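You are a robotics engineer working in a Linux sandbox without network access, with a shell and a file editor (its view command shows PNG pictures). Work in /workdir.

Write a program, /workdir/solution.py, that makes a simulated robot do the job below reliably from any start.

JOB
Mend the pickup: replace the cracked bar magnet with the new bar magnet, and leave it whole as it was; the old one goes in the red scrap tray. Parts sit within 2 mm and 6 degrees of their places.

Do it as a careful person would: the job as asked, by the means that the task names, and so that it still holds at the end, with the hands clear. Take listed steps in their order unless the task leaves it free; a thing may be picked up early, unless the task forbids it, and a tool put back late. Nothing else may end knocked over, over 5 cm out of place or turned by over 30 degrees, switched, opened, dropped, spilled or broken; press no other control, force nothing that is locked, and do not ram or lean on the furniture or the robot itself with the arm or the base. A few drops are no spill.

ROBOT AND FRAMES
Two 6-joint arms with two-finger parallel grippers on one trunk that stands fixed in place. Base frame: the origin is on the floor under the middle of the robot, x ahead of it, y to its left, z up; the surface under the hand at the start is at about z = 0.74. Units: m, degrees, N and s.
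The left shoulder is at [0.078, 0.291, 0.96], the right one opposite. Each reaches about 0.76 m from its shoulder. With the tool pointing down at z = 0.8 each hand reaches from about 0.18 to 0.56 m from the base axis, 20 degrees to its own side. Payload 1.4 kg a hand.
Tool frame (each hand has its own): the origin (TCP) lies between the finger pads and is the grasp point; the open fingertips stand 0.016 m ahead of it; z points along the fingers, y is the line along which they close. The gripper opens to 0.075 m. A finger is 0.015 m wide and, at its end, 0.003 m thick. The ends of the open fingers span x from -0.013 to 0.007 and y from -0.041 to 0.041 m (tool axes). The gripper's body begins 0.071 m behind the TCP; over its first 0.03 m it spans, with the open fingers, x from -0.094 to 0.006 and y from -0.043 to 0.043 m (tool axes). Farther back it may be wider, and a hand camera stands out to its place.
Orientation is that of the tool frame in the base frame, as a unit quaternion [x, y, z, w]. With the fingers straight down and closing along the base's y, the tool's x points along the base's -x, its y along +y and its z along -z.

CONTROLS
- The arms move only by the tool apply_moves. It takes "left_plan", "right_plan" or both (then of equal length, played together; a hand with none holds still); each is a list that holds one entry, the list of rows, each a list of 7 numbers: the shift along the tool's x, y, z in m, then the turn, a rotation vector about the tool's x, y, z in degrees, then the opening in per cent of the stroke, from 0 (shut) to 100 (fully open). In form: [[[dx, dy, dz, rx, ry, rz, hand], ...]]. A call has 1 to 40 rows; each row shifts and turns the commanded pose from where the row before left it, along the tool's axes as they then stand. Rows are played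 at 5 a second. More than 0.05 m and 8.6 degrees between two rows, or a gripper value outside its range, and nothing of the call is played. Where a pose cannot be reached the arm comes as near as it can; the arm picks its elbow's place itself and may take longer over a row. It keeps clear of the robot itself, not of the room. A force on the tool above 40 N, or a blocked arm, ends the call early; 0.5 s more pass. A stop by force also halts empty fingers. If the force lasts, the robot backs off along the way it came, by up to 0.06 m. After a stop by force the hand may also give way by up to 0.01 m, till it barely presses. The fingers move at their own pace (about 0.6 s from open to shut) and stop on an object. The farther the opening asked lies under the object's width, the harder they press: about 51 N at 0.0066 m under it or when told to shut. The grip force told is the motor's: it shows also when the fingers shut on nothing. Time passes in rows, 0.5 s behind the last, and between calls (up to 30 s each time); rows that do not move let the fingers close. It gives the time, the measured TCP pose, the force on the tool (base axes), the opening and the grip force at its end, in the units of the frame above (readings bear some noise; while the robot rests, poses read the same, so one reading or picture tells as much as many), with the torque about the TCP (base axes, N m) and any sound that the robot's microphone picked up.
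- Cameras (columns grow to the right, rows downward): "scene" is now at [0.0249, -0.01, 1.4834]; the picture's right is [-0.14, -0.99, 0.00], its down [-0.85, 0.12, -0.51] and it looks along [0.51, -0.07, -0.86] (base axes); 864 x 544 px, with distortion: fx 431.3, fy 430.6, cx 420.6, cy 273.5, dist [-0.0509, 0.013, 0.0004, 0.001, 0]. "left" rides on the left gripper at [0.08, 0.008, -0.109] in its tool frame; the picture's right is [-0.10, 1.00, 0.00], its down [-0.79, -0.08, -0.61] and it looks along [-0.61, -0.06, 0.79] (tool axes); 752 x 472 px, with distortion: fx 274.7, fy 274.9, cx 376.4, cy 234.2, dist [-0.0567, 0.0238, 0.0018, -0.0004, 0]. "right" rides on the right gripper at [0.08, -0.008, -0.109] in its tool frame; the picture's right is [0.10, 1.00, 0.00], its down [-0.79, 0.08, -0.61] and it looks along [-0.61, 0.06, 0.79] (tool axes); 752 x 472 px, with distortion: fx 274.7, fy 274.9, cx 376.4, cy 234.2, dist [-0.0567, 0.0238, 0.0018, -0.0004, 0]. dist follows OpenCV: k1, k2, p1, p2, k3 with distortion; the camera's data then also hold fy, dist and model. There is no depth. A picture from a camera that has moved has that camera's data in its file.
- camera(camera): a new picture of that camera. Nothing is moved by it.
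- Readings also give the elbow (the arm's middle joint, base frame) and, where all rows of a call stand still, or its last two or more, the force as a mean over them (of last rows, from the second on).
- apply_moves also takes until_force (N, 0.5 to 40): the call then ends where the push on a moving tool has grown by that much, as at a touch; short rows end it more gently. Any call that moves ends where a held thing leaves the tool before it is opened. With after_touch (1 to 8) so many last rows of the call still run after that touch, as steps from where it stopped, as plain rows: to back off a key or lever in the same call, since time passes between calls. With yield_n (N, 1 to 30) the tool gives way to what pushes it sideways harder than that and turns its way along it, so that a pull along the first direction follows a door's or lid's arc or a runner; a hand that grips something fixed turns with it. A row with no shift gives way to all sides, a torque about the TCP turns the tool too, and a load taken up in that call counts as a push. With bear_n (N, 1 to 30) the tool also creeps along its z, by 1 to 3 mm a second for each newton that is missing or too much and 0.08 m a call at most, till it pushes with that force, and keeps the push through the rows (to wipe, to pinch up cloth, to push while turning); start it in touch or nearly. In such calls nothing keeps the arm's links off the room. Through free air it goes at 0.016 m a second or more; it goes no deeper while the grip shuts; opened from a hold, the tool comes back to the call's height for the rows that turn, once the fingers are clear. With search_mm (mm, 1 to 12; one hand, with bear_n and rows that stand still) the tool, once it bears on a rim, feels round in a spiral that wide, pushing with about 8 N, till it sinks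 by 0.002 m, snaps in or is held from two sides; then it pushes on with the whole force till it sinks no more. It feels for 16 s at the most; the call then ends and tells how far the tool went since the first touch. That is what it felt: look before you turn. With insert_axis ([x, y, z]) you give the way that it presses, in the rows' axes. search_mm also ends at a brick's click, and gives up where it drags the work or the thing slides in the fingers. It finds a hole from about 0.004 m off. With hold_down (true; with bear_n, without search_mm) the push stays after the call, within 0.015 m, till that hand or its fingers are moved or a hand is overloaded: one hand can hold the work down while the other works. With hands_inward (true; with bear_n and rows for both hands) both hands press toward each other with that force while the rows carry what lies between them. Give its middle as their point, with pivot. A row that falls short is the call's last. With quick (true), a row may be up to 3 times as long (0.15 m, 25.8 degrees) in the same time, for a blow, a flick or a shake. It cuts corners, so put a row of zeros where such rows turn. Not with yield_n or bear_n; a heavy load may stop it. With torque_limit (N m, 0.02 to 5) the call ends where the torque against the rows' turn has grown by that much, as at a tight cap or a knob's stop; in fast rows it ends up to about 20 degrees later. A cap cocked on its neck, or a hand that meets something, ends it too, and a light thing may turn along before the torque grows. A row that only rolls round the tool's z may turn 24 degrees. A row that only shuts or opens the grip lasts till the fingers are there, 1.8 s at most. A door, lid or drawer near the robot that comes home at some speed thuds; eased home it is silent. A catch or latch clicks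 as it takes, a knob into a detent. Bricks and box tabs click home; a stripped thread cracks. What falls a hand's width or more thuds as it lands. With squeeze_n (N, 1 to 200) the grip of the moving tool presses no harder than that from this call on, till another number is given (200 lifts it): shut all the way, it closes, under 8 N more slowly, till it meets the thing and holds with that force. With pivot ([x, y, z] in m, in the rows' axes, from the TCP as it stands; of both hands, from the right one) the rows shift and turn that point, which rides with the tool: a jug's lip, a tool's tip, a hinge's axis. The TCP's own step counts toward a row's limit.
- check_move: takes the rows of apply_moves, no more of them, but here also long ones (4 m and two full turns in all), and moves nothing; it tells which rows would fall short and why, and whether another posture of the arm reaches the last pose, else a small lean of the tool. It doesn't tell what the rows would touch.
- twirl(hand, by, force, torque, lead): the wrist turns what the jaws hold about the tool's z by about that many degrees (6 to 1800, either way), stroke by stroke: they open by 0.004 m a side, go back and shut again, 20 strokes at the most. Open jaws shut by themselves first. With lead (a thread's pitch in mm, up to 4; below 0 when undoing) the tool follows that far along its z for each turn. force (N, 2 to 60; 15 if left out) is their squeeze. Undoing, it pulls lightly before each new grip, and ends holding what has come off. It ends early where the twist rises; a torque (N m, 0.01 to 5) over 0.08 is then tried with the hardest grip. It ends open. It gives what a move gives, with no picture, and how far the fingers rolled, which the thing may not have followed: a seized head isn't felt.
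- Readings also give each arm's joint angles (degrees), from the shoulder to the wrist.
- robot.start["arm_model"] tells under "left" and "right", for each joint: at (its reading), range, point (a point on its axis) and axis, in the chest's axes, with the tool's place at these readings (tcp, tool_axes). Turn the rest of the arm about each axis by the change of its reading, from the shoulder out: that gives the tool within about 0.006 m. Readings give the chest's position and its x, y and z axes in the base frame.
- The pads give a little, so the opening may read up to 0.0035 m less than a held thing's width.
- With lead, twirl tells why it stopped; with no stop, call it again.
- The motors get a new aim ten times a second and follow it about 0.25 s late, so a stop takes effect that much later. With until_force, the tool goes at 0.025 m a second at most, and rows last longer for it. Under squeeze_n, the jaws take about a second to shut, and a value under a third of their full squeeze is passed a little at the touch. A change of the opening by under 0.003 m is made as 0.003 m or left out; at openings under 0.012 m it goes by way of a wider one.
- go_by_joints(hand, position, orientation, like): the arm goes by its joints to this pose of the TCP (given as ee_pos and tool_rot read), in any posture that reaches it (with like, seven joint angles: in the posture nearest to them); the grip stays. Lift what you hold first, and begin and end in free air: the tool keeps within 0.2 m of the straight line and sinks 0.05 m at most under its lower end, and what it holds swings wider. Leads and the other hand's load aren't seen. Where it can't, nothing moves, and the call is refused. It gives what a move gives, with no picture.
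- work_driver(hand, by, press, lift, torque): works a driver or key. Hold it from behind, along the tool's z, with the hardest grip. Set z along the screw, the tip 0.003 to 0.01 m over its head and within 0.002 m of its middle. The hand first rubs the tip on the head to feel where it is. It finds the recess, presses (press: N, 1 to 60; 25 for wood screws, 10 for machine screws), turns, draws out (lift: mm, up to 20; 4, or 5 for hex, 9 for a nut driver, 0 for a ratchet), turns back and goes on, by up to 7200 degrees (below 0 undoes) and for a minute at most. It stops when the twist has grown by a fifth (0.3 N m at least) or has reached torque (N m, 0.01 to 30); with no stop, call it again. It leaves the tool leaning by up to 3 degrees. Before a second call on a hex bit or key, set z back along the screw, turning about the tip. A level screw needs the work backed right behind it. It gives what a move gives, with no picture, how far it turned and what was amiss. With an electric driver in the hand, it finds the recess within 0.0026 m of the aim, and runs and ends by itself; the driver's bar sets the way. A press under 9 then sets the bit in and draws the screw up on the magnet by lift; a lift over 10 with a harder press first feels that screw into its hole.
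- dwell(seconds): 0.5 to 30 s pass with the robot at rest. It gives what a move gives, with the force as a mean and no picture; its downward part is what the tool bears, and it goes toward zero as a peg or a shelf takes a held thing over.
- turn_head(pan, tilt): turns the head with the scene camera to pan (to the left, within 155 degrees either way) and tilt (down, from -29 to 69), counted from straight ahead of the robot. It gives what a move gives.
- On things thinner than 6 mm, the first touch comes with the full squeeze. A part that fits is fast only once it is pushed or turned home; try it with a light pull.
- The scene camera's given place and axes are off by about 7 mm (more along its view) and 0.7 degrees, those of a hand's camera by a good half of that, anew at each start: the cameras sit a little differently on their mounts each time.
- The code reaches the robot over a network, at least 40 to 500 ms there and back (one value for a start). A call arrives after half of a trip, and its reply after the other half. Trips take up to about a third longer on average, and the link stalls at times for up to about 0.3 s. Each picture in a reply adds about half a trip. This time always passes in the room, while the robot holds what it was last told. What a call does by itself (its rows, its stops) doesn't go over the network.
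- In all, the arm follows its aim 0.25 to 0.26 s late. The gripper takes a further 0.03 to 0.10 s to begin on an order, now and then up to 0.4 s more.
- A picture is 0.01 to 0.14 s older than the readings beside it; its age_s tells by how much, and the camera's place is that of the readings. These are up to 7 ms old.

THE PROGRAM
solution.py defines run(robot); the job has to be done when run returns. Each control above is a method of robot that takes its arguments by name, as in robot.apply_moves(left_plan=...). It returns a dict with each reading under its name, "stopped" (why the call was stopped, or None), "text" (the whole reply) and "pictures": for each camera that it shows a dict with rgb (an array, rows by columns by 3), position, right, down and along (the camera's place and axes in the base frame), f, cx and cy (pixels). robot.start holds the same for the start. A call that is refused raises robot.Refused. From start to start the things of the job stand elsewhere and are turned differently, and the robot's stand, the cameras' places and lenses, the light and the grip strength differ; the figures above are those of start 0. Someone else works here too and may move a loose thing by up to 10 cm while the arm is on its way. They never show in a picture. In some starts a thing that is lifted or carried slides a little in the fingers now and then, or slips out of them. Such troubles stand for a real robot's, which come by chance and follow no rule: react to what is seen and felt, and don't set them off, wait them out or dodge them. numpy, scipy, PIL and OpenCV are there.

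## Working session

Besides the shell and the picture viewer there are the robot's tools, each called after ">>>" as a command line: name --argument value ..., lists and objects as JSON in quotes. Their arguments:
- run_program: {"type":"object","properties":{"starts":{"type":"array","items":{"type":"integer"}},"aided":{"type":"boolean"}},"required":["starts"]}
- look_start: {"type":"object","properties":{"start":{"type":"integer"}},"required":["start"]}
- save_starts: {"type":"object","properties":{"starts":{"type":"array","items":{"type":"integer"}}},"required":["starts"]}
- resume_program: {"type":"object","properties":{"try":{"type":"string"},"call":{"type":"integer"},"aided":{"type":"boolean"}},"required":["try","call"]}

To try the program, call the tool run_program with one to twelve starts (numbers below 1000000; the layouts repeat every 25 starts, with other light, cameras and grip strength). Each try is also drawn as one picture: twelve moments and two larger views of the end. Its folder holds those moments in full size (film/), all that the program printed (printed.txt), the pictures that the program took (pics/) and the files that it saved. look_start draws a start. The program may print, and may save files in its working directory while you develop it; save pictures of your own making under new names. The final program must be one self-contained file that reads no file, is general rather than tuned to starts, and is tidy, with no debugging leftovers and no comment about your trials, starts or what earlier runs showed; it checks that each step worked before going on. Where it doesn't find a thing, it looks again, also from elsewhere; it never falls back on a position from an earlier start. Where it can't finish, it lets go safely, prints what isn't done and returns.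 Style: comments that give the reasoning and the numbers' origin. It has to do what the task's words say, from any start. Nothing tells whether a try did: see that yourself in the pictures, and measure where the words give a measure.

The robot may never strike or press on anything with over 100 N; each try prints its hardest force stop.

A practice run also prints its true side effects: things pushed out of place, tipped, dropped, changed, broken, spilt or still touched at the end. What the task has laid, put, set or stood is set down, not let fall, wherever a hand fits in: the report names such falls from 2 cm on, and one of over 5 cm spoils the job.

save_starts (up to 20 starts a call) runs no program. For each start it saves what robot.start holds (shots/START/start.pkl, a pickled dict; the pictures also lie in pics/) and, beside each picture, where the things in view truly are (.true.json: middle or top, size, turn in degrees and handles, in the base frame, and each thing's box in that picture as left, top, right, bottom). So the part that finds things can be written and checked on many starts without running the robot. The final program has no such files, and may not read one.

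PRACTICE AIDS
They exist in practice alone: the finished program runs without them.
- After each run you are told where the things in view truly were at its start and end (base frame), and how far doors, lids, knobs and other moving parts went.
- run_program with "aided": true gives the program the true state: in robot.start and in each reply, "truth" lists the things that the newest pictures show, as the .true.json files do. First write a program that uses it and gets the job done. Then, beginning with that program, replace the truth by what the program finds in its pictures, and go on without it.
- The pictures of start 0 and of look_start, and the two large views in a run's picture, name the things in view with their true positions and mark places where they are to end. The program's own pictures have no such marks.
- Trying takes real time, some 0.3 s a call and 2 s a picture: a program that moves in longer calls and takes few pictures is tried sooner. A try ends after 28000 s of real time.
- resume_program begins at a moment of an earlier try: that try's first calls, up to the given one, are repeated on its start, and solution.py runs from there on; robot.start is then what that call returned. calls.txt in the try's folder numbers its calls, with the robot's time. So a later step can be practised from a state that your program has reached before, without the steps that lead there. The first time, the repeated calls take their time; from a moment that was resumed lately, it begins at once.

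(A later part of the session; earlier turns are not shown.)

```bash
cd /workdir && sed -n 1,205p src/f_bench.py
```

```text
# ---------------------------------------------------------------- what is where, and how to get at it

STEEP = 70 * DEG  # a part that is being turned over is stood on its end at this angle
TIPPED = 50 * DEG  # one on its side is tipped so far; the cover, the tallest, falls over from 38 degrees on


class Grasp:
    """One way to hold a part, or to press on its top: with which arm, and the tool's pose in the part's frame."""

    def __init__(self, arm, shape, quarters, lean, offset, on_top=False, roll=0):
        self.arm, self.shape, self.quarters, self.lean, self.offset = arm, shape, quarters, lean, offset
        self.on_top, self.by_ends = on_top, quarters % 2 == 1
        # The fingertips go 13 mm down the part's sides, which for the magnet and the bobbin is all the way.
        self.tips = shape.size[2] if on_top else max(0.7 * MM, shape.size[2] - 13 * MM)
        # A fingertip's lowest corner lies 16 mm ahead of the TCP and 6.4 mm toward the camera.
        height = self.tips + 16 * MM * np.cos(lean) + 6.4 * MM * np.sin(lean)
        tool = tool_pose((-10 * MM * np.sin(lean), 0, height), 0, lean)
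        self.pose = turned(frame((offset, 0, 0)), quarters) @ turned(tool, roll)
        self.looks = HELD_COVER if shape is COVER else shape.close
        self.width = 2 * shape.size[0 if self.by_ends else 1]
        # Round the magnet the fingers open only so far that their tips stay over the 30 mm baseplate. One that
        # seems to lie on its side may yet lie flat, 12 mm wide.
        self.opening = 0 if on_top else max(self.width, 12 * MM) + (9 if shape is MAGNET else 14) * MM
        # Flat pads leave a part free only to slide along them and to turn about their common axis.
        self.free = np.array((0, 1, 1, 1, 0, 0) if self.by_ends else (1, 0, 1, 0, 1, 0))
        self.slide = np.where(self.free, spread(*[1.5] * 6), spread(0.25, 0.25, 0.25, 0.4, 0.4, 0.4))
        hand = whole_hand(self.opening).points[::4]
        self.outline = apply(self.pose, hand)
        self.floor = TABLE + np.where(hand[:, 2] > -0.02, -5, 8) * MM  # only the fingertips may meet the table


@cache
def grasps(arm, shape):
    """An arm's grasps: in the middle, toward either end, and by the ends if the fingers open that far."""
    aside = 0.55 * shape.size[0]
    ways = [(0, 0), (0, aside), (0, -aside)] + [(1, 0)] * int(shape.size[0] < 0.03)
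    return [Grasp(arm, shape, quarters + half, lean * DEG, offset)
            for quarters, offset in ways for half in (0, 2) for lean in range(10, 46, 5)]


@cache
def presses(arm, shape):
    """An arm's ways to press on a part. With its camera to one side, the hand can lean in under the sill."""
    ways = [(lean, 0) for lean in range(10, 46, 5)] + [(lean, roll) for lean in (45, 50, 55) for roll in ENDS]
    return [Grasp(arm, shape, eighths / 2, lean * DEG, 0, True, roll) for eighths in range(8) for lean, roll in ways]


class Bench:
    """The places of all things, and plans to move a part among them."""

    def __init__(self, arms):
        self.arms = arms
        self.place = {"body": np.eye(4)}
        self.way = dict.fromkeys(PARTS, UPRIGHT)
        self.seated = [CRACKED, "bobbin", "cover"]  # the parts in the pickup, from the bottom up
        self.failures = Counter()  # how often each grasp has been tried in vain
        self.room = None  # a map of how far the bare table reaches round each spot

    def shape(self, name):
        return pickup(*self.seated) if name == "pickup" else THINGS.get(name) or PARTS[name][self.way[name]]

    def seat(self, name):
        return raised(self.place["pickup"], SEATS[name])

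    def loose(self):
        return [name for name in PARTS if name in self.place and name not in self.seated]

    def askew(self, name):
        """Whether a loose part lies on anything but the table."""
        return name not in self.seated and not np.allclose(self.place[name][2], (0, 0, 1, TABLE))

    def over(self, name, pose):
        return bool((np.abs((inv(self.place[name]) @ pose)[:2, 3]) < self.shape(name).size[:2]).all())

    def gap(self, points, *names):
        """The least distance of these points from all things but the named; seated parts count with the pickup."""
        return min(self.shape(name).distance(apply(inv(pose), points)) for name, pose in self.place.items()
                   if name not in names and name not in self.seated)

    def settler(self, name):
        """A function that lets a shape down onto the other things where it is, tilting so as to lie lowest."""
        heights = np.zeros(np.multiply(Survey.SIZE, 2), np.float32)  # over the table, in cells of 1 mm
        for other in {"pickup", "tray", "rest", *self.loose()} & set(self.place) - {name}:
            solids = [apply(self.place[other], np.r_[low, high]) for low, high, edges in self.shape(other).pieces
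                      if "hollow" not in edges and (low != high).any()]
            for corners in sorted(solids, key=lambda corners: corners[:, 2].max()):
                cells = ((corners[:, :2] - Survey.ORIGIN) / MM).round().astype(np.int32)
                cv2.fillConvexPoly(heights, cv2.convexHull(cells[:, ::-1].copy()), corners[:, 2].max() - TABLE)
        angles = np.arange(-42, 43, 3) * DEG  # beyond that, it lies another way up
        tilts = Rotation.from_rotvec([(roll, pitch, 0) for roll in angles for pitch in angles]).as_matrix()

        def settled(shape, pose):
            middle = shape.size * (0, 0, 0.5)
            spot = flat(*apply(pose, middle)[:2], heading(pose))
            points = (shape.points - middle) @ (spot[:3, :3] @ tilts).transpose(0, 2, 1)
            cells = ((points[..., :2] + spot[:2, 3] - Survey.ORIGIN) / MM).round().astype(int)
            lifts = (heights[tuple(np.clip(cells, 0, np.subtract(heights.shape, 1)).T)].T - points[..., 2]).max(1)
            spot[:3, :3] = spot[:3, :3] @ tilts[lifts.argmin()]
            return raised(spot, lifts.min()) @ frame(-middle)

        return settled

    def in_seat(self, name, pose):
        return norm((pose - self.seat(name))[:3, 3]) < MM

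    def effort(self, name, grasp, pose):
        """How awkward it is to take or leave the part at this pose; infinite if it cannot be done."""
        tool, outline, nested = pose @ grasp.pose, apply(pose, grasp.outline), self.in_seat(name, pose)
        if (outline[:, 2] < grasp.floor).any() or (nested and (grasp.by_ends or grasp.offset)):
            return np.inf
        angles = grasp.arm.reach(tool)
        if angles is None:
            return np.inf
        spare = np.abs(grasp.arm.limits - angles[:, None]).min()
        motor = apply(tool @ grasp.arm.motor(angles), MOTOR.points[::4])
        gap = min(self.gap(outline[grasp.outline[:, 2] > 4 * MM], name, "pickup" if nested else name),
                  # The wrist also has to get there from above, and its place is known half as well.
                  self.gap(np.r_[motor, motor + (0, 0, 0.05)], name) / 2)
        # The hand's seen pose may yet differ by some degrees and millimetres from the planned one.
        if spare < 8 or gap < 3 * MM:
            return np.inf
        # A nearly straight elbow or wrist moves the hand unevenly.
        lean, straight = grasp.lean / DEG, max(0, 55 - angles[2], 100 - 2 * angles[2]) + max(0, 5 - angles[3])
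        return (max(lean / 10, lean / 3 - 7) + (straight + max(0, 20 - spare)) / 4
                + max(0, 0.02 - gap) / (3 * MM) + 3 * bool(grasp.by_ends or grasp.offset) + self.failures[grasp])

    def options(self, name, poses, among=None, kind=grasps):
        """For each grasp that serves at one of these poses: the least effort, and that pose; easiest first."""
        if among is None:
            among = [grasp for arm in self.arms for grasp in kind(arm, self.shape(name))]
        found = {}
        for grasp in among:
            effort, pose = min(((self.effort(name, grasp, pose), pose) for pose in poses),
                               key=lambda option: option[0], default=(np.inf, None))
            if effort < np.inf:
                found[grasp] = effort, pose
        return dict(sorted(found.items(), key=lambda item: item[1][0]))

    def rim(self, name):
        """Points round a part, 3 mm up."""
        half_x, half_y, _ = self.shape(name).size / MM
        rim = ring(half_x, half_y, 3, half_y)
        return np.vstack([rim + share * (np.roll(rim, 1, 0) - rim) for share in (0, 0.25, 0.5, 0.75)])

    def room_at(self, points):
        return self.room[tuple(((points[:, :2] - Survey.ORIGIN) / Survey.CELL).astype(int).T)].min()

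    def free_spots(self, name, near, yaw, apart=10):
        """Poses on the table that leave room for the fingers round the part, the nearest first.

        They lie so many cells of the map apart."""
        rim = self.rim(name)
        cells = np.argwhere(self.room[::apart, ::apart] > 0.045) * apart * Survey.CELL + Survey.ORIGIN
        for x, y in cells[norm(cells - near, axis=1).argsort()]:
            points = apply(flat(x, y, yaw), rim)
            if self.room_at(points) > 0.03 and self.gap(points, name) > (0.028 if name in (NEW, CRACKED) else 0.035):
                yield flat(x, y, yaw)

    def handy_spots(self, name, count, sides=(0,)):
        """Free spots at all headings: in the middle, where both arms reach well, or before either shoulder."""
        return [spot for side in sides for yaw in np.arange(8) * np.pi / 4
                for spot in islice(self.free_spots(name, np.array([0.38, 0.2 * side]), yaw, 15), count)]

    def goals(self, name, target, takes):
        """The poses at which a part may be left in the "pickup", in the "tray" or on the "table"."""
        half_x, half_y, height = self.shape(name).size
        if target == "pickup":  # only the magnet is the same either way round
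            return [turned(self.seat(name), quarters) for quarters in ((0, 2) if name == NEW else (0,))]
        if target == "tray":
            return [turned(raised(self.place["tray"], 4 * MM), eighths / 2) for eighths in range(8)]
        if target == "upright":  # tilted about an edge, so that the part comes down on its underside at the spot
            if self.way[name] == ON_SIDE:
                tilt = frame((0, -height / 2, 0), (-TIPPED, 0, 0)) @ frame((0, -half_y, 0))
            else:
                tilt = frame((half_x, 0, 0), (0, STEEP - np.pi, 0)) @ frame((half_x, 0, -height))
            return [turned(spot @ tilt, quarters) for spot in self.handy_spots(name, 3, (0, *ENDS))
                    for quarters in ((0,) if self.way[name] == ON_SIDE else (0, 2))]
        # Toward the robot, where the table is open and the arms reach best, and toward the arm's own side. The
        # cover goes farthest aside, so that it is not in the way of the parts that come after it.
        pose, easiest = self.place[name], list(takes)[:12]
        side = 1 if all(grasp.arm.hand == "left" for grasp in easiest[:1]) else -1
        near = pose[:2, 3] + (-0.1, side * (0.2 if name == "cover" else 0.07))
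        spots = (spot for spot in self.free_spots(name, near, heading(pose))
                 if any(self.effort(name, grasp, spot) < 5 + 3 * bool(grasp.offset) for grasp in easiest))
        return list(islice(spots, 6))

    def plan(self, name, target, held=None):
        """The grasp and the goal for bringing a part to its target, or None.

        Where no grasp serves well at both ends, the goal is a spot on the table from which one does."""
        takes = {held: (0, None)} if held else self.options(name, [self.place[name]])
        if not takes:
            return None
        leaves = self.options(name, self.goals(name, target, takes), takes if target == "table" else None)
        plans = [(takes[grasp][0] + leaves[grasp][0], grasp, leaves[grasp][1]) for grasp in takes if grasp in leaves]
        if not any(effort < 9 for effort, _, _ in plans):
            takes, leaves = ({grasp: options[grasp][0] for grasp in list(options)[:8]} for options in (takes, leaves))
            for spot in self.handy_spots(name, 12):
                there = self.options(name, [spot], [*takes, *leaves])
                onward = 0 if target == "table" else min(
                    (leaves[grasp] + there[grasp][0] for grasp in leaves if grasp in there), default=np.inf)
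                plans += [(takes[grasp] + there[grasp][0] + onward, grasp, spot)
                          for grasp in takes if grasp in there and onward < np.inf]
        return min(plans, key=lambda plan: plan[0])[1:] if plans else None
```

```bash
cd /workdir && sed -n 1,330p src/g_job.py
```

```text
# ---------------------------------------------------------------- the job

SQUEEZE = 20  # N: holds the cover against its snap, and is gentle on the winding and the cracked magnet
FAR = spread(10, 10, 8, 2.5, 2.5, 3)  # how far a thing may be from where a hand expects it after a long move
NEAR = spread(2.5, 2.5, 2.5, 1, 1, 1)  # and after a short one


class Job:
    """The steps of the repair, and the choice of the next one."""

    def __init__(self, robot):
        self.robot = robot
        self.arms = [Arm(robot, "left"), Arm(robot, "right")]
        self.bench = Bench(self.arms)
        self.held = None  # the name of the part in a hand, its grasp, and its pose in the tool frame
        self.sighted = set()  # which arm has seen which thing from close by
        self.unsure = {}  # the parts that may lie in any way, each with the pose at which it was last known
        self.in_vain = {name: [] for name in PARTS}  # which way up and where each part was when a hand missed it
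        self.fitted = set()  # the parts that a hand has put home; one that fell into its seat is not trusted
        self.backward = dict.fromkeys(PARTS, False)  # whether a part's pose points to what was its other end

    def doubt(self, name):
        """The part is to be looked for before the work goes on."""
        self.unsure.setdefault(name, turned(self.bench.place[name], 2 * self.backward[name]))
        if name in self.bench.seated:
            self.bench.seated.remove(name)

    # ------------------------------------------------------------ getting about

    @staticmethod
    def aside(arm):
        """Where an arm is out of the head's view of the table, and out of the other arm's way."""
        return tool_pose((0.235, 0.35 if arm.hand == "left" else -0.35, 1.0), 0, 10 * DEG)

    def withdraw(self, but=None):
        for arm in self.arms:
            if arm is not but and norm((self.aside(arm) - arm.pose)[:3, 3]) > 0.05:
                self.travel(arm, self.aside(arm))

    def travel(self, arm, goal):
        """Bring the hand, with what it holds, past all known things to the goal."""
        outline, names = whole_hand(round(arm.opening, 3)).points[::4], []
        if self.held:
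            name, grasp, hold = self.held
            outline, names = np.r_[outline, apply(hold, grasp.shape.points[::2])], [name]
        for way in self.bench.route(arm, goal, outline, *names):
            arm.follow(way)

    def landmark(self, pose, within):
        """The pickup or the tray, if it stands so near to this pose."""
        distance, name = min((norm((self.bench.place[name] - pose)[:2, 3]), name) for name in ("pickup", "tray"))
        return name if distance < within else None

    def approach(self, arm, goal):
        """Travel; on a first visit to the pickup or the tray, stop short and learn how the hand stands there."""
        self.withdraw(but=arm)
        mark = self.landmark(goal, 0.05)
        if mark and (arm.hand, mark) not in self.sighted:
            self.travel(arm, frame(0.2 * (self.aside(arm) - goal)[:3, 3]) @ goal)
            self.sight(arm, self.see_held(arm) if self.held else arm.look(), mark, 1.5 * FAR)
        self.travel(arm, goal)

    @staticmethod
    def back_off(arm, distance):
        """Draw the hand up along its pads, so that they pass by what lies between them."""
        way = np.array([0, 0, 1.0]) - arm.pose[2, 1] * arm.pose[:3, 1]
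        arm.move(frame(distance * way / norm(way)) @ arm.pose)

    # ------------------------------------------------------------ looking from the head

    def head_views(self):
        """Surveys of the table: straight on, and then from other angles for as long as they are asked for."""
        for pan, tilt in [(3, 56), (15, 50), (-12, 62)]:
            self.robot.turn_head(pan=pan, tilt=tilt)
            picture = Picture(self.robot.camera(camera="scene")["pictures"]["scene"])
            for arm in self.arms:
                picture.in_front += [(whole_hand(0.075), arm.pose, 0.02),
                                     (MOTOR, arm.pose @ arm.motor(arm.angles), 0.02)]
            yield Survey(picture, whole_table=True)

    def may_be_bobbin(self, pose):
        """Whether what looks like a magnet there may be a flange of the bobbin, if that lies awry."""
        near = {name for name in self.bench.loose() if norm((pose - self.bench.place[name])[:2, 3]) < 0.04}
        return not near & {NEW, CRACKED} and "bobbin" in near | set(self.unsure)

    def find_all(self, view):
        """The poses of the things that the head sees on the table."""
        bench, found = self.bench, {}
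        if "pickup" in bench.place:  # its board is screwed to the table
            view.claim(bench.shape("pickup"), bench.place["pickup"])
        else:
            found["pickup"] = view.find(bench.shape("pickup"), view.dull)
        found["leaflet"] = view.find(LEAFLET, view.other)
        found["tray"] = view.find(TRAY_OUTLINE, view.red, 0.3)  # nothing else is red
        # Parts that are believed to be in the pickup are sought too, but it takes a good match to overrule that.
        for name in "cover", "bobbin":
            least = 0.3 if name in self.unsure else 0.72 if name in bench.seated else 0.55
            found[name] = view.find(PARTS[name][UPRIGHT], view.colour(name), least)
        found["rest"] = view.find(REST, view.dull & (view.light > 1.1))
        # The magnets differ by their rust; near the border between the two tints, the likelier one is meant.
        poses = [view.find(MAGNET, view.colour(NEW), 0.75) for _ in range(2)]
        magnets = sorted(((np.median(view.along(view.tint, pose, MAGNET)), pose) for pose in poses
                          if pose is not None and not self.may_be_bobbin(pose)), key=lambda magnet: magnet[0])
        rusty = 0.42 + 0.08 * ((NEW not in bench.seated) - (CRACKED in bench.loose()))
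        names = [NEW, CRACKED] if len(magnets) == 2 else [CRACKED if tint > rusty else NEW for tint, _ in magnets]
        found.update(zip(names, (pose for _, pose in magnets)))
        return {name: pose for name, pose in found.items() if pose is not None}

    def survey(self):
        """Bring the places of all things up to date; a part that cannot be seen is left to a hand's camera."""
        bench = self.bench
        missing = {"pickup", "leaflet", "tray", "rest", NEW} - set(bench.place) | {"tray", *bench.loose()}
        for view in self.head_views():
            bare = view.bare.copy()
            for name, pose in self.find_all(view).items():
                if name in PARTS:  # it will not stay there, so it is left off the map of the table
                    bare |= view.silhouette(PARTS[name][UPRIGHT].corners, pose, 3)
                old = bench.place.setdefault(name, pose)
                if name in PARTS and (bench.way[name] != UPRIGHT or old[2, 3] != TABLE):
                    self.doubt(name)
                bench.place[name] = pose if name == "leaflet" else aligned(pose, old)
                missing.discard(name)
            bare = cv2.morphologyEx(view.from_above(bare), cv2.MORPH_CLOSE, np.ones((4, 4))) > 0.5
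            bench.room = cv2.distanceTransform(np.pad(bare, 1).astype(np.uint8), cv2.DIST_L2, 5)[1:-1, 1:-1] * view.CELL
            if missing <= set(self.unsure):
                break
        if never_seen := {"pickup", "tray", NEW} & missing - set(bench.place):
            raise Trouble("the head's camera does not find the " + ", ".join(never_seen))
        for name in missing & set(PARTS):
            self.doubt(name)
        for name in bench.seated:
            bench.place[name] = bench.seat(name)
        if "sill" not in bench.place:
            bench.place["sill"] = view.picture.locate(SILL, bench.place["pickup"], spread(6, 6, 2, 0.3, 0.3, 1), 15)[0]

    # ------------------------------------------------------------ looking from a hand

    def sight(self, arm, picture, name, doubt):
        """Find a thing in a hand's picture, and learn from it how the hand truly stands."""
        shape, expected = self.bench.shape(name), self.bench.place[name]
        wider, colour = 2 * doubt, None
        if name in PARTS:  # by its edges alone, another part or an end of the board might pass for it
            view = Survey(picture)
            colour = (view.cream if name == "cover" else view.grey | view.colour(name)) | ~view.unclaimed
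            wider = np.minimum(wider, FAR)
        elif name == "pickup" and self.unsure:  # there is no telling what lies in it
            shape = BARE_BOARD
        tilts = (1, 1, 1, 0.05, 0.05, 1) if shape.size[1] < 8 * MM else 1  # so narrow a thing does not tell them
        afresh = doubt[0] > 5 * MM

        def believable(pose, match):
            if name in PARTS:  # in the hand's shadow its edges are faint, but it still stands out by its colour
                inside, around = view.overlap(shape, pose, view.solid & colour)
                match = max(match, inside - 2 * around - 0.25)
            # A faint fit will do if it bears out the one before; where a thing is gone, the match is under 0.2.
            least = 0.48 if afresh or norm((pose - expected)[:3, 3]) > 5 * MM else 0.35
            off_level = abs((expected @ inv(pose) @ arm.pose - arm.reading)[2, 3])
            return match > least and off_level < 0.025  # no hand is read farther off than that

        pose, match = picture.locate(shape, expected, doubt * tilts, 100 if afresh else 10, colour)
        if match < 0.62:  # right fits mostly reach this; wrong ones stay under it
            again = picture.locate(shape, expected, wider * tilts, 200, colour)
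            if again[1] > match + 0.03:
                pose, match = again
        if name in PARTS and not self.bench.askew(name) and not believable(pose, match):
            # Stronger edges beside it may have drawn the search away from the patch of its colour.
            for spot, fill in view.patches(view.colour(name), *shape.size[:2], shape.size[2] / 2, 2, expected[:2, 3]):
                if fill > 0.7 and norm((spot - expected)[:2, 3]) < 0.02:
                    pose, match = picture.fit(shape, aligned(spot, expected), expected, doubt * tilts)
        if not believable(pose, match):
            raise Trouble(f"the {arm.hand} hand does not see the {name} where it was")
        # The pickup is fixed, and the tray is taken to be unless it is farther off than a hand can be.
        if name != "pickup" and (name != "tray" or norm((pose - expected)[:2, 3]) > 0.03):
            place = levelled(pose) @ inv(levelled(expected)) @ expected
            self.bench.place[name] = np.vstack([place[:2], expected[2:]])
        arm.learn_pose(self.bench.place[name] @ inv(pose) @ arm.pose)
        picture.move(arm.pose @ arm.mount)
        self.sighted.add((arm.hand, name))

    def see_held(self, arm, close=False):
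        """A picture from the hand that holds a part, from which the part's place in the fingers is kept up.

        Close over the pickup, which mirrors and hides the part, only a plain slide is believed."""
        name, grasp, hold = self.held
        picture, pose = arm.look(), arm.pose @ hold
        if abs(arm.opening - grasp.width) > 4.5 * MM:
            raise Trouble(f"the {name} is not in the fingers as it should be")
        match = picture.fit(grasp.looks, pose, pose, 0.02 * NEAR, (1.5,))[1]
        # One picture hardly tells a part's distance, so it is first taken to have sunk and swung by its weight.
        searches = [(np.minimum(2 * grasp.slide, spread(0.25, 0.25, 3, 3, 3, 0.4)), 15, 0.08),
                    (3 * grasp.slide, 45, 0.15)]
        for doubt, guesses, margin in searches:
            slid, better = picture.locate(grasp.looks, arm.pose @ hold, doubt, guesses)
            if (slid - arm.pose @ hold)[2, 3] > 0.5 * MM:  # nothing slides upward, so it has slid lengthwise
                slid, better = picture.locate(grasp.looks, arm.pose @ hold, grasp.slide * (3, 3, 0.1, 3, 3, 3), guesses)
            if better > max(match + margin, 0.62 if close else 0.45):
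                pose, match = slid, better
            if close or match > 0.68:
                break
        self.held = name, grasp, inv(arm.pose) @ pose
        picture.in_front.append((grasp.shape, pose, 1.5 * MM))
        return picture

    def seen_in_seat(self, view, name):
        """How well a hand's view shows this part in its seat: over 0.45 if it is there, under 0.4 if not.

        Its colour counts for little, since the baseplate mirrors and the parts may glare."""
        shape = PARTS[name][UPRIGHT]
        pose, match = view.picture.locate(shape.close, self.bench.seat(name), spread(0.7, 0.7, 0.7, 0.5, 0.5, 1), 10)
        return match - 0.2 * (0.75 - view.overlap(shape, pose, view.colour(name))[0])

    def make_out(self, picture, name):
        """Guesses from a hand's picture at a fallen part: their merit, which way up it lies, and its pose."""
        bench, view = self.bench, Survey(picture)
        mask = view.colour(name).copy()
        alike = {"cover": {"rest"}, CRACKED: {"rest", NEW, *bench.loose()}}.get(name, set(bench.loose()) - {"cover"})
        for other in alike & set(bench.place) - {name}:  # things of its colour
            mask &= ~view.silhouette(bench.shape(other).corners, bench.place[other], 2)
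        # It can be in its seat only if that was free, and if it was last known close by.
        free = (len(bench.seated) <= WHOLE.index(NEW if name == CRACKED else name)
                and norm((self.unsure[name] - bench.seat(name))[:2, 3]) < 0.08)
        shown = picture.shows(bench.seat(name), PARTS[name][UPRIGHT].points).mean()
        guesses = [(free * shown * self.seen_in_seat(view, name), UPRIGHT, bench.seat(name))]
        for way, pose, level, fit in view.fallen(name, mask, bench.place[name][:2, 3], bench.settler(name)):
            # Each half of it must rest on something, and to lie askew it must lean on something.
            points = PARTS[name][way].points
            halves = [apply(pose, points[points[:, axis] * side > 0]) for axis in (0, 1) for side in ENDS]
            rest = [min(half[:, 2].min() - TABLE, bench.gap(half, name)) for half in halves]
            if not level and bench.gap(apply(pose, points), name) > 5 * MM:
                continue
            hidden = False  # what is hidden cannot have been seen; so the tray's grey label is not taken for a magnet
            for other, margin in ("pickup", -2 * MM), ("tray", 0):
                back = inv(bench.place[other])
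                hidden |= bench.shape(other).hides((back @ picture.pose)[:3, 3], apply(back @ pose, points), margin)
            if name == "bobbin" and way != ON_SIDE:  # only its bright pole screws tell top from bottom
                way = UPRIGHT if np.ptp(view.along(view.light, pose, BOBBIN)) > 0.35 else UPSIDE_DOWN
            odds = level - (way == ON_SIDE and name != "cover")  # a thin part seldom stays on its edge
            guesses.append((fit * (1 - hidden.mean()) + 0.1 * odds - np.mean(np.square(rest)) / 0.012 ** 2, way, pose))
        return [guess for guess in guesses if guess[0] > 0.3]

    def inspect(self, name):
        """Look from close by, and from more sides if need be, how a part has come to lie."""
        bench, guesses = self.bench, []
        bench.way[name], places = UPRIGHT, (bench.place[name], self.unsure[name])
        # Which way up it lies shows best from its end on a magnet, and from its long side on the other parts.
        for quarters in (0, 1) if name in (NEW, CRACKED) else (1, 0):
            for rough in places:
                above = turned(levelled(rough, TABLE + 0.09), quarters)
                views = list(bench.options(name, [above]) or bench.options(name, [above], kind=presses))
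                if not views or any(merit > 0.6 for merit, _, _ in guesses):
                    continue
                arm, bench.place[name] = views[0].arm, rough
                self.approach(arm, above @ views[0].pose)
                arm.set_opening(0.075)
                picture = arm.look()
                if mark := self.landmark(above, 0.13):
                    with suppress(Trouble):  # the part may hide it
                        self.sight(arm, picture, mark, FAR)
                for merit, way, pose in self.make_out(picture, name):  # a guess that has misled counts for less
                    tries = sum(way == how and norm((pose - where)[:3, 3]) < 0.015 for how, where in self.in_vain[name])
                    guesses.append((merit - 0.1 * min(tries, 3), way, pose))
        if not guesses:  # the next search is to begin elsewhere
            self.unsure[name] = levelled(self.unsure[name]) @ frame((0.1, 0, 0), (0, 0, 2.4))
            raise Trouble(f"the {name} cannot be found")
        _, way, pose = max(guesses, key=lambda guess: guess[0])
        # It is to go back the same way round, and has most likely rolled over its long side.
        as_before = aligned(pose, self.unsure.pop(name))
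        bench.way[name], bench.place[name] = way, pose if way == ON_SIDE else as_before
        self.backward[name] = not np.allclose(bench.place[name], as_before)
        if bench.in_seat(name, pose):
            bench.seated.append(name)
        elif name == CRACKED and bench.over("tray", pose) and pose[2, 3] < TABLE + 0.015:
            del bench.place[name]

    # ------------------------------------------------------------ taking hold

    @staticmethod
    def steer(arm, look, goal, entry, aside):
        """Line the hand up, to within aside, for passing at the height entry over the pose that look() gives."""
        arm.poise(goal, arm.slanted(raised(goal, entry), 0.024))
        for step in range(14):
            goal = look()
            gate = raised(goal, entry)
            height = arm.pose[2, 3] - gate[2, 3]
            miss = norm((arm.slanted(gate, height) - arm.pose)[:2, 3])
            # A turn about the upright counts by what it does to a part's ends, 30 mm out.
            miss = np.hypot(miss, 0.03 * twist(goal @ inv(arm.pose))[5])
            if MM < height < 0.012 and miss < aside * (1 + step / 12):  # the longer it takes, the less is asked
                return goal
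            # Steps that all lead downward keep the joints on one side of their play.
            drop = 9 * MM if miss < 2 * aside else 4 * MM
            arm.nudge(arm.slanted(gate, 0.014 if height < 4 * MM else max(height - drop, min(height, 6 * MM))))
        raise Trouble(f"the {arm.hand} hand does not settle over its goal")

    def reach_for(self, name, grasp):
        """Bring the fingers to their place at a part; returns whether their tips stand on what it lies on."""
        arm, bench = grasp.arm, self.bench

        def look(doubt=NEAR):
            self.sight(arm, arm.look(), "pickup" if name in bench.seated else name, doubt)
            return bench.place[name] @ grasp.pose

        entry = grasp.shape.size[2] - grasp.tips - 2 * MM  # from there on, the part is between the fingertips
        planned = bench.place[name]
        arm.set_opening(grasp.opening)
        self.approach(arm, raised(planned @ grasp.pose, entry + 0.047))
        goal, seen = look(FAR), bench.place[name]
        # If it seemed to have been moved there before, and the head saw that it had not, it is the hand that is off.
        known = [planned] + [where for _, where in self.in_vain[name]]
        moved = all(norm((seen - where)[:2, 3]) > 0.025 for where in known)
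        if moved and bench.effort(name, grasp, seen) > bench.effort(name, grasp, planned) + 2:
            raise Trouble(f"the {name} has been moved to where it has to be taken in another way")
        goal = self.steer(arm, look, goal, entry, 1.8 * MM)
        if grasp.on_top or (grasp.tips < MM and not (name == "bobbin" and name in bench.seated)):
            return arm.sink(goal, entry, 0.012) and not bench.askew(name)
        blocked = arm.sink(goal, entry, -3 * MM)
        for _ in range(4):
            goal = look()
            if blocked or arm.pose[2, 3] - goal[2, 3] < 1.2 * MM:
                break
            arm.nudge(raised(goal, -MM))
        if arm.pose[2, 3] - goal[2, 3] > 6 * MM:
            raise Trouble(f"the fingers do not get down the sides of the {name}")
        return False

    def pick(self, name, grasp):
        """Take a part, check by the opening that it is held, and lift it clear."""
        arm, bench = grasp.arm, self.bench
        grounded = self.reach_for(name, grasp)
        arm.set_opening(0, squeeze_n=SQUEEZE)
```

```bash
cd /workdir && sed -n 330,640p src/g_job.py
```

```text
        arm.set_opening(0, squeeze_n=SQUEEZE)
        arm.relax()
        if name in (NEW, CRACKED) and abs(arm.opening - grasp.width) > 4 * MM:
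            # A magnet's outline is much the same when it lies on its side; its width tells.
            bench.way[name] = UPRIGHT if bench.way[name] == ON_SIDE else ON_SIDE
            grasp = Grasp(arm, bench.shape(name), grasp.quarters, grasp.lean, grasp.offset)
        if abs(arm.opening - grasp.width) > 4 * MM:
            arm.set_opening(grasp.opening)
            self.doubt(name)
            raise Trouble(f"the fingers missed the {name}")
        if name in bench.seated:
            self.sight(arm, arm.look(), "pickup", NEAR)
        # The pads have centred the part; along them it lies as it was last seen.
        offset = twist(grasp.pose @ inv(arm.pose) @ bench.place[name]) * grasp.free
        doubt = grasp.slide * (2, 2, 1, 1, 1, 1)
        if grounded:  # the fingertips tell its height; only the bobbin's pole screws tell it as well in a picture
            offset[2], doubt[2] = 0, (0.9 if grasp.shape is BOBBIN else 0.1) * MM
        pose = arm.pose @ inv(grasp.pose) @ frame(offset[:3], offset[3:])
        if name in bench.seated:
            bench.seated.remove(name)
        else:
            picture = arm.look()
            fits = [picture.locate(grasp.looks, pose, doubt, 40)]
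            if fits[0][1] < 0.35:  # it may have leant on something
                fits.append(picture.locate(grasp.looks, pose, grasp.slide * (3, 3, 3, 5, 5, 3), 100))
            pose = max(fits, key=lambda fit: fit[1])[0]
        self.held = name, grasp, inv(arm.pose) @ pose
        self.fitted.discard(name)
        # Straight up until the part is over the pins, 44 mm high; from the table, just off it.
        arm.move(raised(arm.pose, max(0.02, (TABLE + 0.06 - pose[2, 3]) * bench.over("pickup", pose))))
        self.see_held(arm)

    def drag(self, name, press, shift):
        """Pull a part out of a tight corner, with the shut fingers pressed on its top."""
        arm, bench = press.arm, self.bench
        self.reach_for(name, press)
        bench.place[name] = shift @ bench.place[name]
        self.doubt(name)
        arm.lag = arm.aim - arm.angles  # so that it goes on pressing
        arm.move(shift @ arm.pose, contact=True)
        self.back_off(arm, 0.04)

    # ------------------------------------------------------------ putting down

    def let_go(self):
        """Take the pressure off, open the fingers, and draw them up past the part."""
        name, grasp, hold = self.held
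        arm = grasp.arm
        arm.relax()
        self.bench.place[name] = levelled(arm.pose @ hold)
        arm.set_opening(grasp.opening)
        self.held = None
        self.back_off(arm, grasp.shape.size[2] + 0.02)

    def check_spot(self, view, goal):
        """Someone may have left a thing at the goal since the head saw it free; then it is taken off the map."""
        name, grasp, _ = self.held
        half_x, half_y, _ = grasp.shape.size / MM
        taken = cv2.erode((view.solid & view.unclaimed).astype(np.uint8), np.ones((7, 7)))  # no specks or scratches
        if taken[view.silhouette(ring(half_x + 12, half_y + 16, 3, 15), levelled(goal))].sum() > 20:
            beyond = norm(Survey.CELLS - goal[:2, 3], axis=1).reshape(Survey.SIZE) - 0.07
            self.bench.room = np.minimum(self.bench.room, beyond)
            raise Trouble(f"something lies where the {name} was to be set down")

    def lay_down(self, goal):
        """Set the held part down on the table or in the tray; from a tilted goal it comes to lie the other way up."""
        name, grasp, _ = self.held
        arm, bench = grasp.arm, self.bench
        scrap, level = bench.over("tray", goal), goal[2, 2] > 0.99
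        if scrap:
            within = inv(bench.place["tray"]) @ goal
            self.approach(arm, raised(goal, 0.045) @ inv(self.held[2]))
            self.sight(arm, self.see_held(arm), "tray", FAR)
            goal = bench.place["tray"] @ within
            arm.move(raised(goal, 0.02) @ inv(self.held[2]))
        else:
            self.travel(arm, raised(goal, 0.035) @ inv(self.held[2]))
            picture = self.see_held(arm)
            if level:  # otherwise the gripper hides the spot
                self.check_spot(Survey(picture), goal)
        tool = goal @ inv(self.held[2])
        arm.poise(tool, raised(tool, 0.01))
        if not arm.sink(tool, 8 * MM, 0.025):
            raise Trouble(f"nothing bears the {name}")
        if goal[2, 2] < 0:
            self.lean_over(arm, goal)
        self.let_go()
        if not level:
            bench.place[name] = aligned(bench.place[name], goal)
            return self.doubt(name)
        bench.place[name][2, 3] = goal[2, 3]
        self.sight(arm, arm.look(), name, FAR)
        if scrap and bench.over("tray", bench.place[name]):
            del bench.place[name]

    def lean_over(self, arm, goal):
        """Lay a part that stands on its end down toward the hand; it swivels between the loosened pads."""
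        _, grasp, hold = self.held
        start, corners = arm.pose, apply(arm.pose @ hold, grasp.shape.corners)
        foot, pads = corners[corners[:, 2].argmin()], apply(start, np.array([0, 0, 8 * MM]))
        axis = np.cross((0, 0, 1), goal[:3, 2])
        axis /= norm(axis)
        way = [arm.angles]
        for share in np.linspace(0.1, 1, 10):
            # The hand rises by half the angle meanwhile, which keeps the gripper's body off the table.
            swing, rise = (frame(turn=axis * share * angle) for angle in (STEEP - 4 * DEG, -STEEP / 2))
            pose = frame(foot + apply(swing, pads - foot)) @ rise @ frame(-pads) @ start
            way.append(arm.reach(pose, way[-1]))
            if way[-1] is None:
                raise Trouble(f"the {arm.hand} arm does not reach far enough to turn the part over")
        arm.set_opening(0, squeeze_n=3)
        arm.follow(way[1:], contact=True)

    def lower_into(self, seat):
        """Lower the held part into its seat, at another aim each time it lands on a rim; returns whether it is in."""
        name, grasp, _ = self.held
        arm = grasp.arm
        # How high over its seat a part first meets what guides it: the spacers, the pins, the bobbin.
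        entry = {MAGNET: 4.5 * MM, BOBBIN: 8 * MM, COVER: 18.6 * MM}[grasp.shape]
        # How likely the part fits at each spot round where it seems to; the hold is known least lengthwise.
        spots = np.mgrid[-4:4.1:0.2, -4:4.1:0.2].transpose(1, 2, 0) * MM
        chance = (1 + ((spots / (0.9 * MM, 0.5 * MM)) ** 2).sum(2) / 3) ** -2.5

        def look(doubt=NEAR):
            self.sight(arm, self.see_held(arm, doubt is NEAR), "pickup", doubt)
            return seat @ frame((*aimed, 0)) @ inv(self.held[2])

        self.approach(arm, raised(seat, entry + 0.035) @ inv(self.held[2]))
        for _ in range(5):
            aimed = spots.reshape(-1, 2)[cv2.GaussianBlur(chance, (0, 0), 3).argmax()]
            arm.sink(self.steer(arm, look, look(FAR), entry, 0.6 * MM), entry, 0.015)
            picture = arm.look()
            picture.in_front.append((grasp.shape, arm.pose @ self.held[2], 1.5 * MM))
            self.sight(arm, picture, "pickup", NEAR)
            landed = (inv(seat) @ arm.pose @ self.held[2])[:3, 3]
            if landed[2] < (2 if grasp.shape is MAGNET else 4) * MM and (name != "cover" or self.press_home(arm)):
                return True
            hold = self.held[2]
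            arm.move(raised(arm.pose, entry + 0.028 - landed[2]))
            self.see_held(arm)
            if landed[2] > entry + 5 * MM:  # that was no rim: something lies in the way
                break
            # It fits neither at the aim nor where it then slid to; the seats have 0.8 mm of play.
            apart, certainty = np.minimum(*(norm(spots - tried, axis=2) for tried in (aimed, landed[:2]))), 0.85
            swivel = twist(inv(hold) @ self.held[2])[4]
            if grasp.shape is MAGNET and abs(swivel) > 1.5 * DEG:  # the end that has risen lay on a spacer
                apart, certainty = np.maximum(0, (spots[..., 0] - aimed[0]) * np.sign(swivel)), 0.97
            chance *= 1 - certainty * np.exp(-(apart / (0.8 * MM)) ** 4)
        return False

    def insert(self, seat):
        """Put the held part into the pickup, let go of it, and look whether it sits right."""
        name, grasp, _ = self.held
        arm, bench = grasp.arm, self.bench
        if not self.lower_into(seat):
            if bench.seated:  # the fault may lie with the part under it
                self.doubt(bench.seated[-1])
            raise Trouble(f"the {name} does not go into its seat")
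        self.let_go()
        bench.seated.append(name)
        bench.place[name] = seat
        picture = arm.look()
        self.sight(arm, picture, "pickup", 2 * NEAR)
        view = Survey(picture)
        seen = self.seen_in_seat(view, name)
        if name != "bobbin" or seen > 0.56:  # a bobbin that has caught on its pins still matches by up to a half
            self.fitted.add(name)
        if seen < 0.42 or name not in self.fitted:
            self.doubt(name)
        elif name == "cover" and not view.poles_show(seat):
            self.doubt("bobbin")

    @staticmethod
    def press_home(arm):
        """Push the cover down ever harder; returns whether it was heard to snap on, and not to pop off again."""
        told = ""
        for force in 14, 18, 22, 26, 30:  # push fits take up to 30 N
            told += arm.bear(force, squeeze_n=2 * SQUEEZE)
            if "snap" in told or arm.reply["stopped"]:
                break
        told += arm.bear(1, squeeze_n=SQUEEZE)  # in the harder grip the cover's walls would pinch the bobbin
        return "snap" in told and "pop" not in told

    # ------------------------------------------------------------ the order of work

    def next_move(self):
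        """The part to move next and where to, or None when all is done."""
        bench, seated = self.bench, self.bench.seated
        in_the_way = [name for name in bench.loose() if bench.askew(name) or name == CRACKED]
        if in_the_way or seated != WHOLE[:len(seated)]:
            name = (in_the_way or seated)[-1]
            return name, "tray" if name == CRACKED else "table"
        if seated and seated[-1] not in self.fitted:
            return seated[-1], "pickup"
        if seated == WHOLE:
            return None
        name = WHOLE[len(seated)]
        return name, "pickup" if bench.way[name] == UPRIGHT else "upright"

    def transfer(self, name, target):
        """Move a part to its target, or a step nearer to it."""
        bench = self.bench
        grasp, goal = bench.plan(name, target) or (None, None)
        try:
            # Where even the best grasp keeps failing, every third try goes to shifting the part.
            if grasp is None or (bench.failures[grasp] % 3 == 2 and name not in bench.seated):
                bench.failures[grasp] += 1
                return self.drag(name, *bench.plan_drag(name))
            self.pick(name, grasp)
        except Trouble:
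            bench.failures[grasp] += 1
            if not self.held:
                self.in_vain[name].append((bench.way[name], bench.place[name]))
                if len(self.in_vain[name]) > 1:  # it has not merely been moved
                    self.doubt(name)
            raise
        if self.held[1] is not grasp:  # it lay another way up than it seemed to
            return self.take_stock()
        try:
            (self.insert if bench.in_seat(name, goal) else self.lay_down)(goal)
        except Trouble:
            bench.failures[grasp] += 1
            raise

    def begin(self):
        """Take the arms aside, survey the table, and learn from the first pictures how the hands stand."""
        pictures = [Picture(self.robot.start["pictures"][arm.hand], arm.pose @ arm.mount) for arm in self.arms]
        starts = [arm.reading for arm in self.arms]
        for arm in self.arms:
            arm.follow([arm.reach(self.aside(arm))])
        self.survey()
        shape, place = self.bench.shape("pickup"), self.bench.place["pickup"]
        for arm, picture, start in zip(self.arms, pictures, starts):
            picture.in_front = [(fingers(arm.opening), start, 2 * MM)]
            pose, match = picture.locate(shape, place, spread(20, 20, 20, 3.5, 3.5, 3.5), 120)
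            if match > 0.6:
                arm.learn_pose(place @ inv(pose) @ start, start)

    def take_stock(self):
        """Empty the hands, take them aside and look over the table anew."""
        if self.held:
            name, grasp, hold = self.held
            grasp.arm.play([grasp.arm.aim] * 4)  # time for empty fingers to shut
            self.bench.place[name] = levelled(grasp.arm.pose @ hold)
            if abs(grasp.arm.opening - grasp.width) > 4.5 * MM:
                self.held = None
                self.doubt(name)
            elif plan := self.bench.plan(name, "table", grasp):
                self.lay_down(plan[1])
            else:
                self.release()
        for arm in self.arms:
            if arm.pose[2, 3] < TABLE + 0.08:
                arm.set_opening(arm.opening + 4 * MM)
                self.back_off(arm, TABLE + 0.1 - arm.pose[2, 3])
        self.withdraw()
        self.survey()

    def release(self):
        """Lower the held part where it is until something bears it, and let it go."""
        name, grasp, _ = self.held
        grasp.arm.sink(grasp.arm.pose, 2 * MM, grasp.arm.pose[2, 3] - TABLE)
        self.let_go()
        self.doubt(name)

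    def work(self):
        """Go on until a last look finds nothing left to do, or until there has been too much trouble."""
        first, troubles, checked = self.begin, [], False
        for _ in range(50):  # a job without mishaps takes about ten rounds
            try:
                if first:
                    first()
                    first = None
                elif self.unsure:
                    self.inspect(next(iter(self.unsure)))
                elif move := self.next_move():
                    checked = False
                    self.transfer(*move)
                elif not checked:
                    first, checked = self.take_stock, True
                else:
                    return print("Done: the new magnet is in the pickup, and the cracked one is in the scrap tray.")
            except (*MISHAPS, self.robot.Refused) as trouble:
                troubles.append(str(trouble))
                first = self.take_stock
                if len(troubles) > 12:
                    break
        self.give_up(troubles)

    def give_up(self, troubles):
        """Set down what is held, clear the hands, and say what is left undone."""
        bench = self.bench
        with suppress(*MISHAPS, self.robot.Refused):
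            if self.held:
                self.release()
            self.withdraw()
        undone = {"the cracked magnet is not in the scrap tray": CRACKED in [*bench.place, *bench.seated],
                  "the new magnet is not in the pickup": NEW not in bench.seated,
                  "the pickup is not put together again": "cover" not in self.fitted or bench.seated != WHOLE}
        print("Not finished:", "; ".join([text for text in undone if undone[text]] + troubles[-1:]))


def run(robot):
    Job(robot).work()
```

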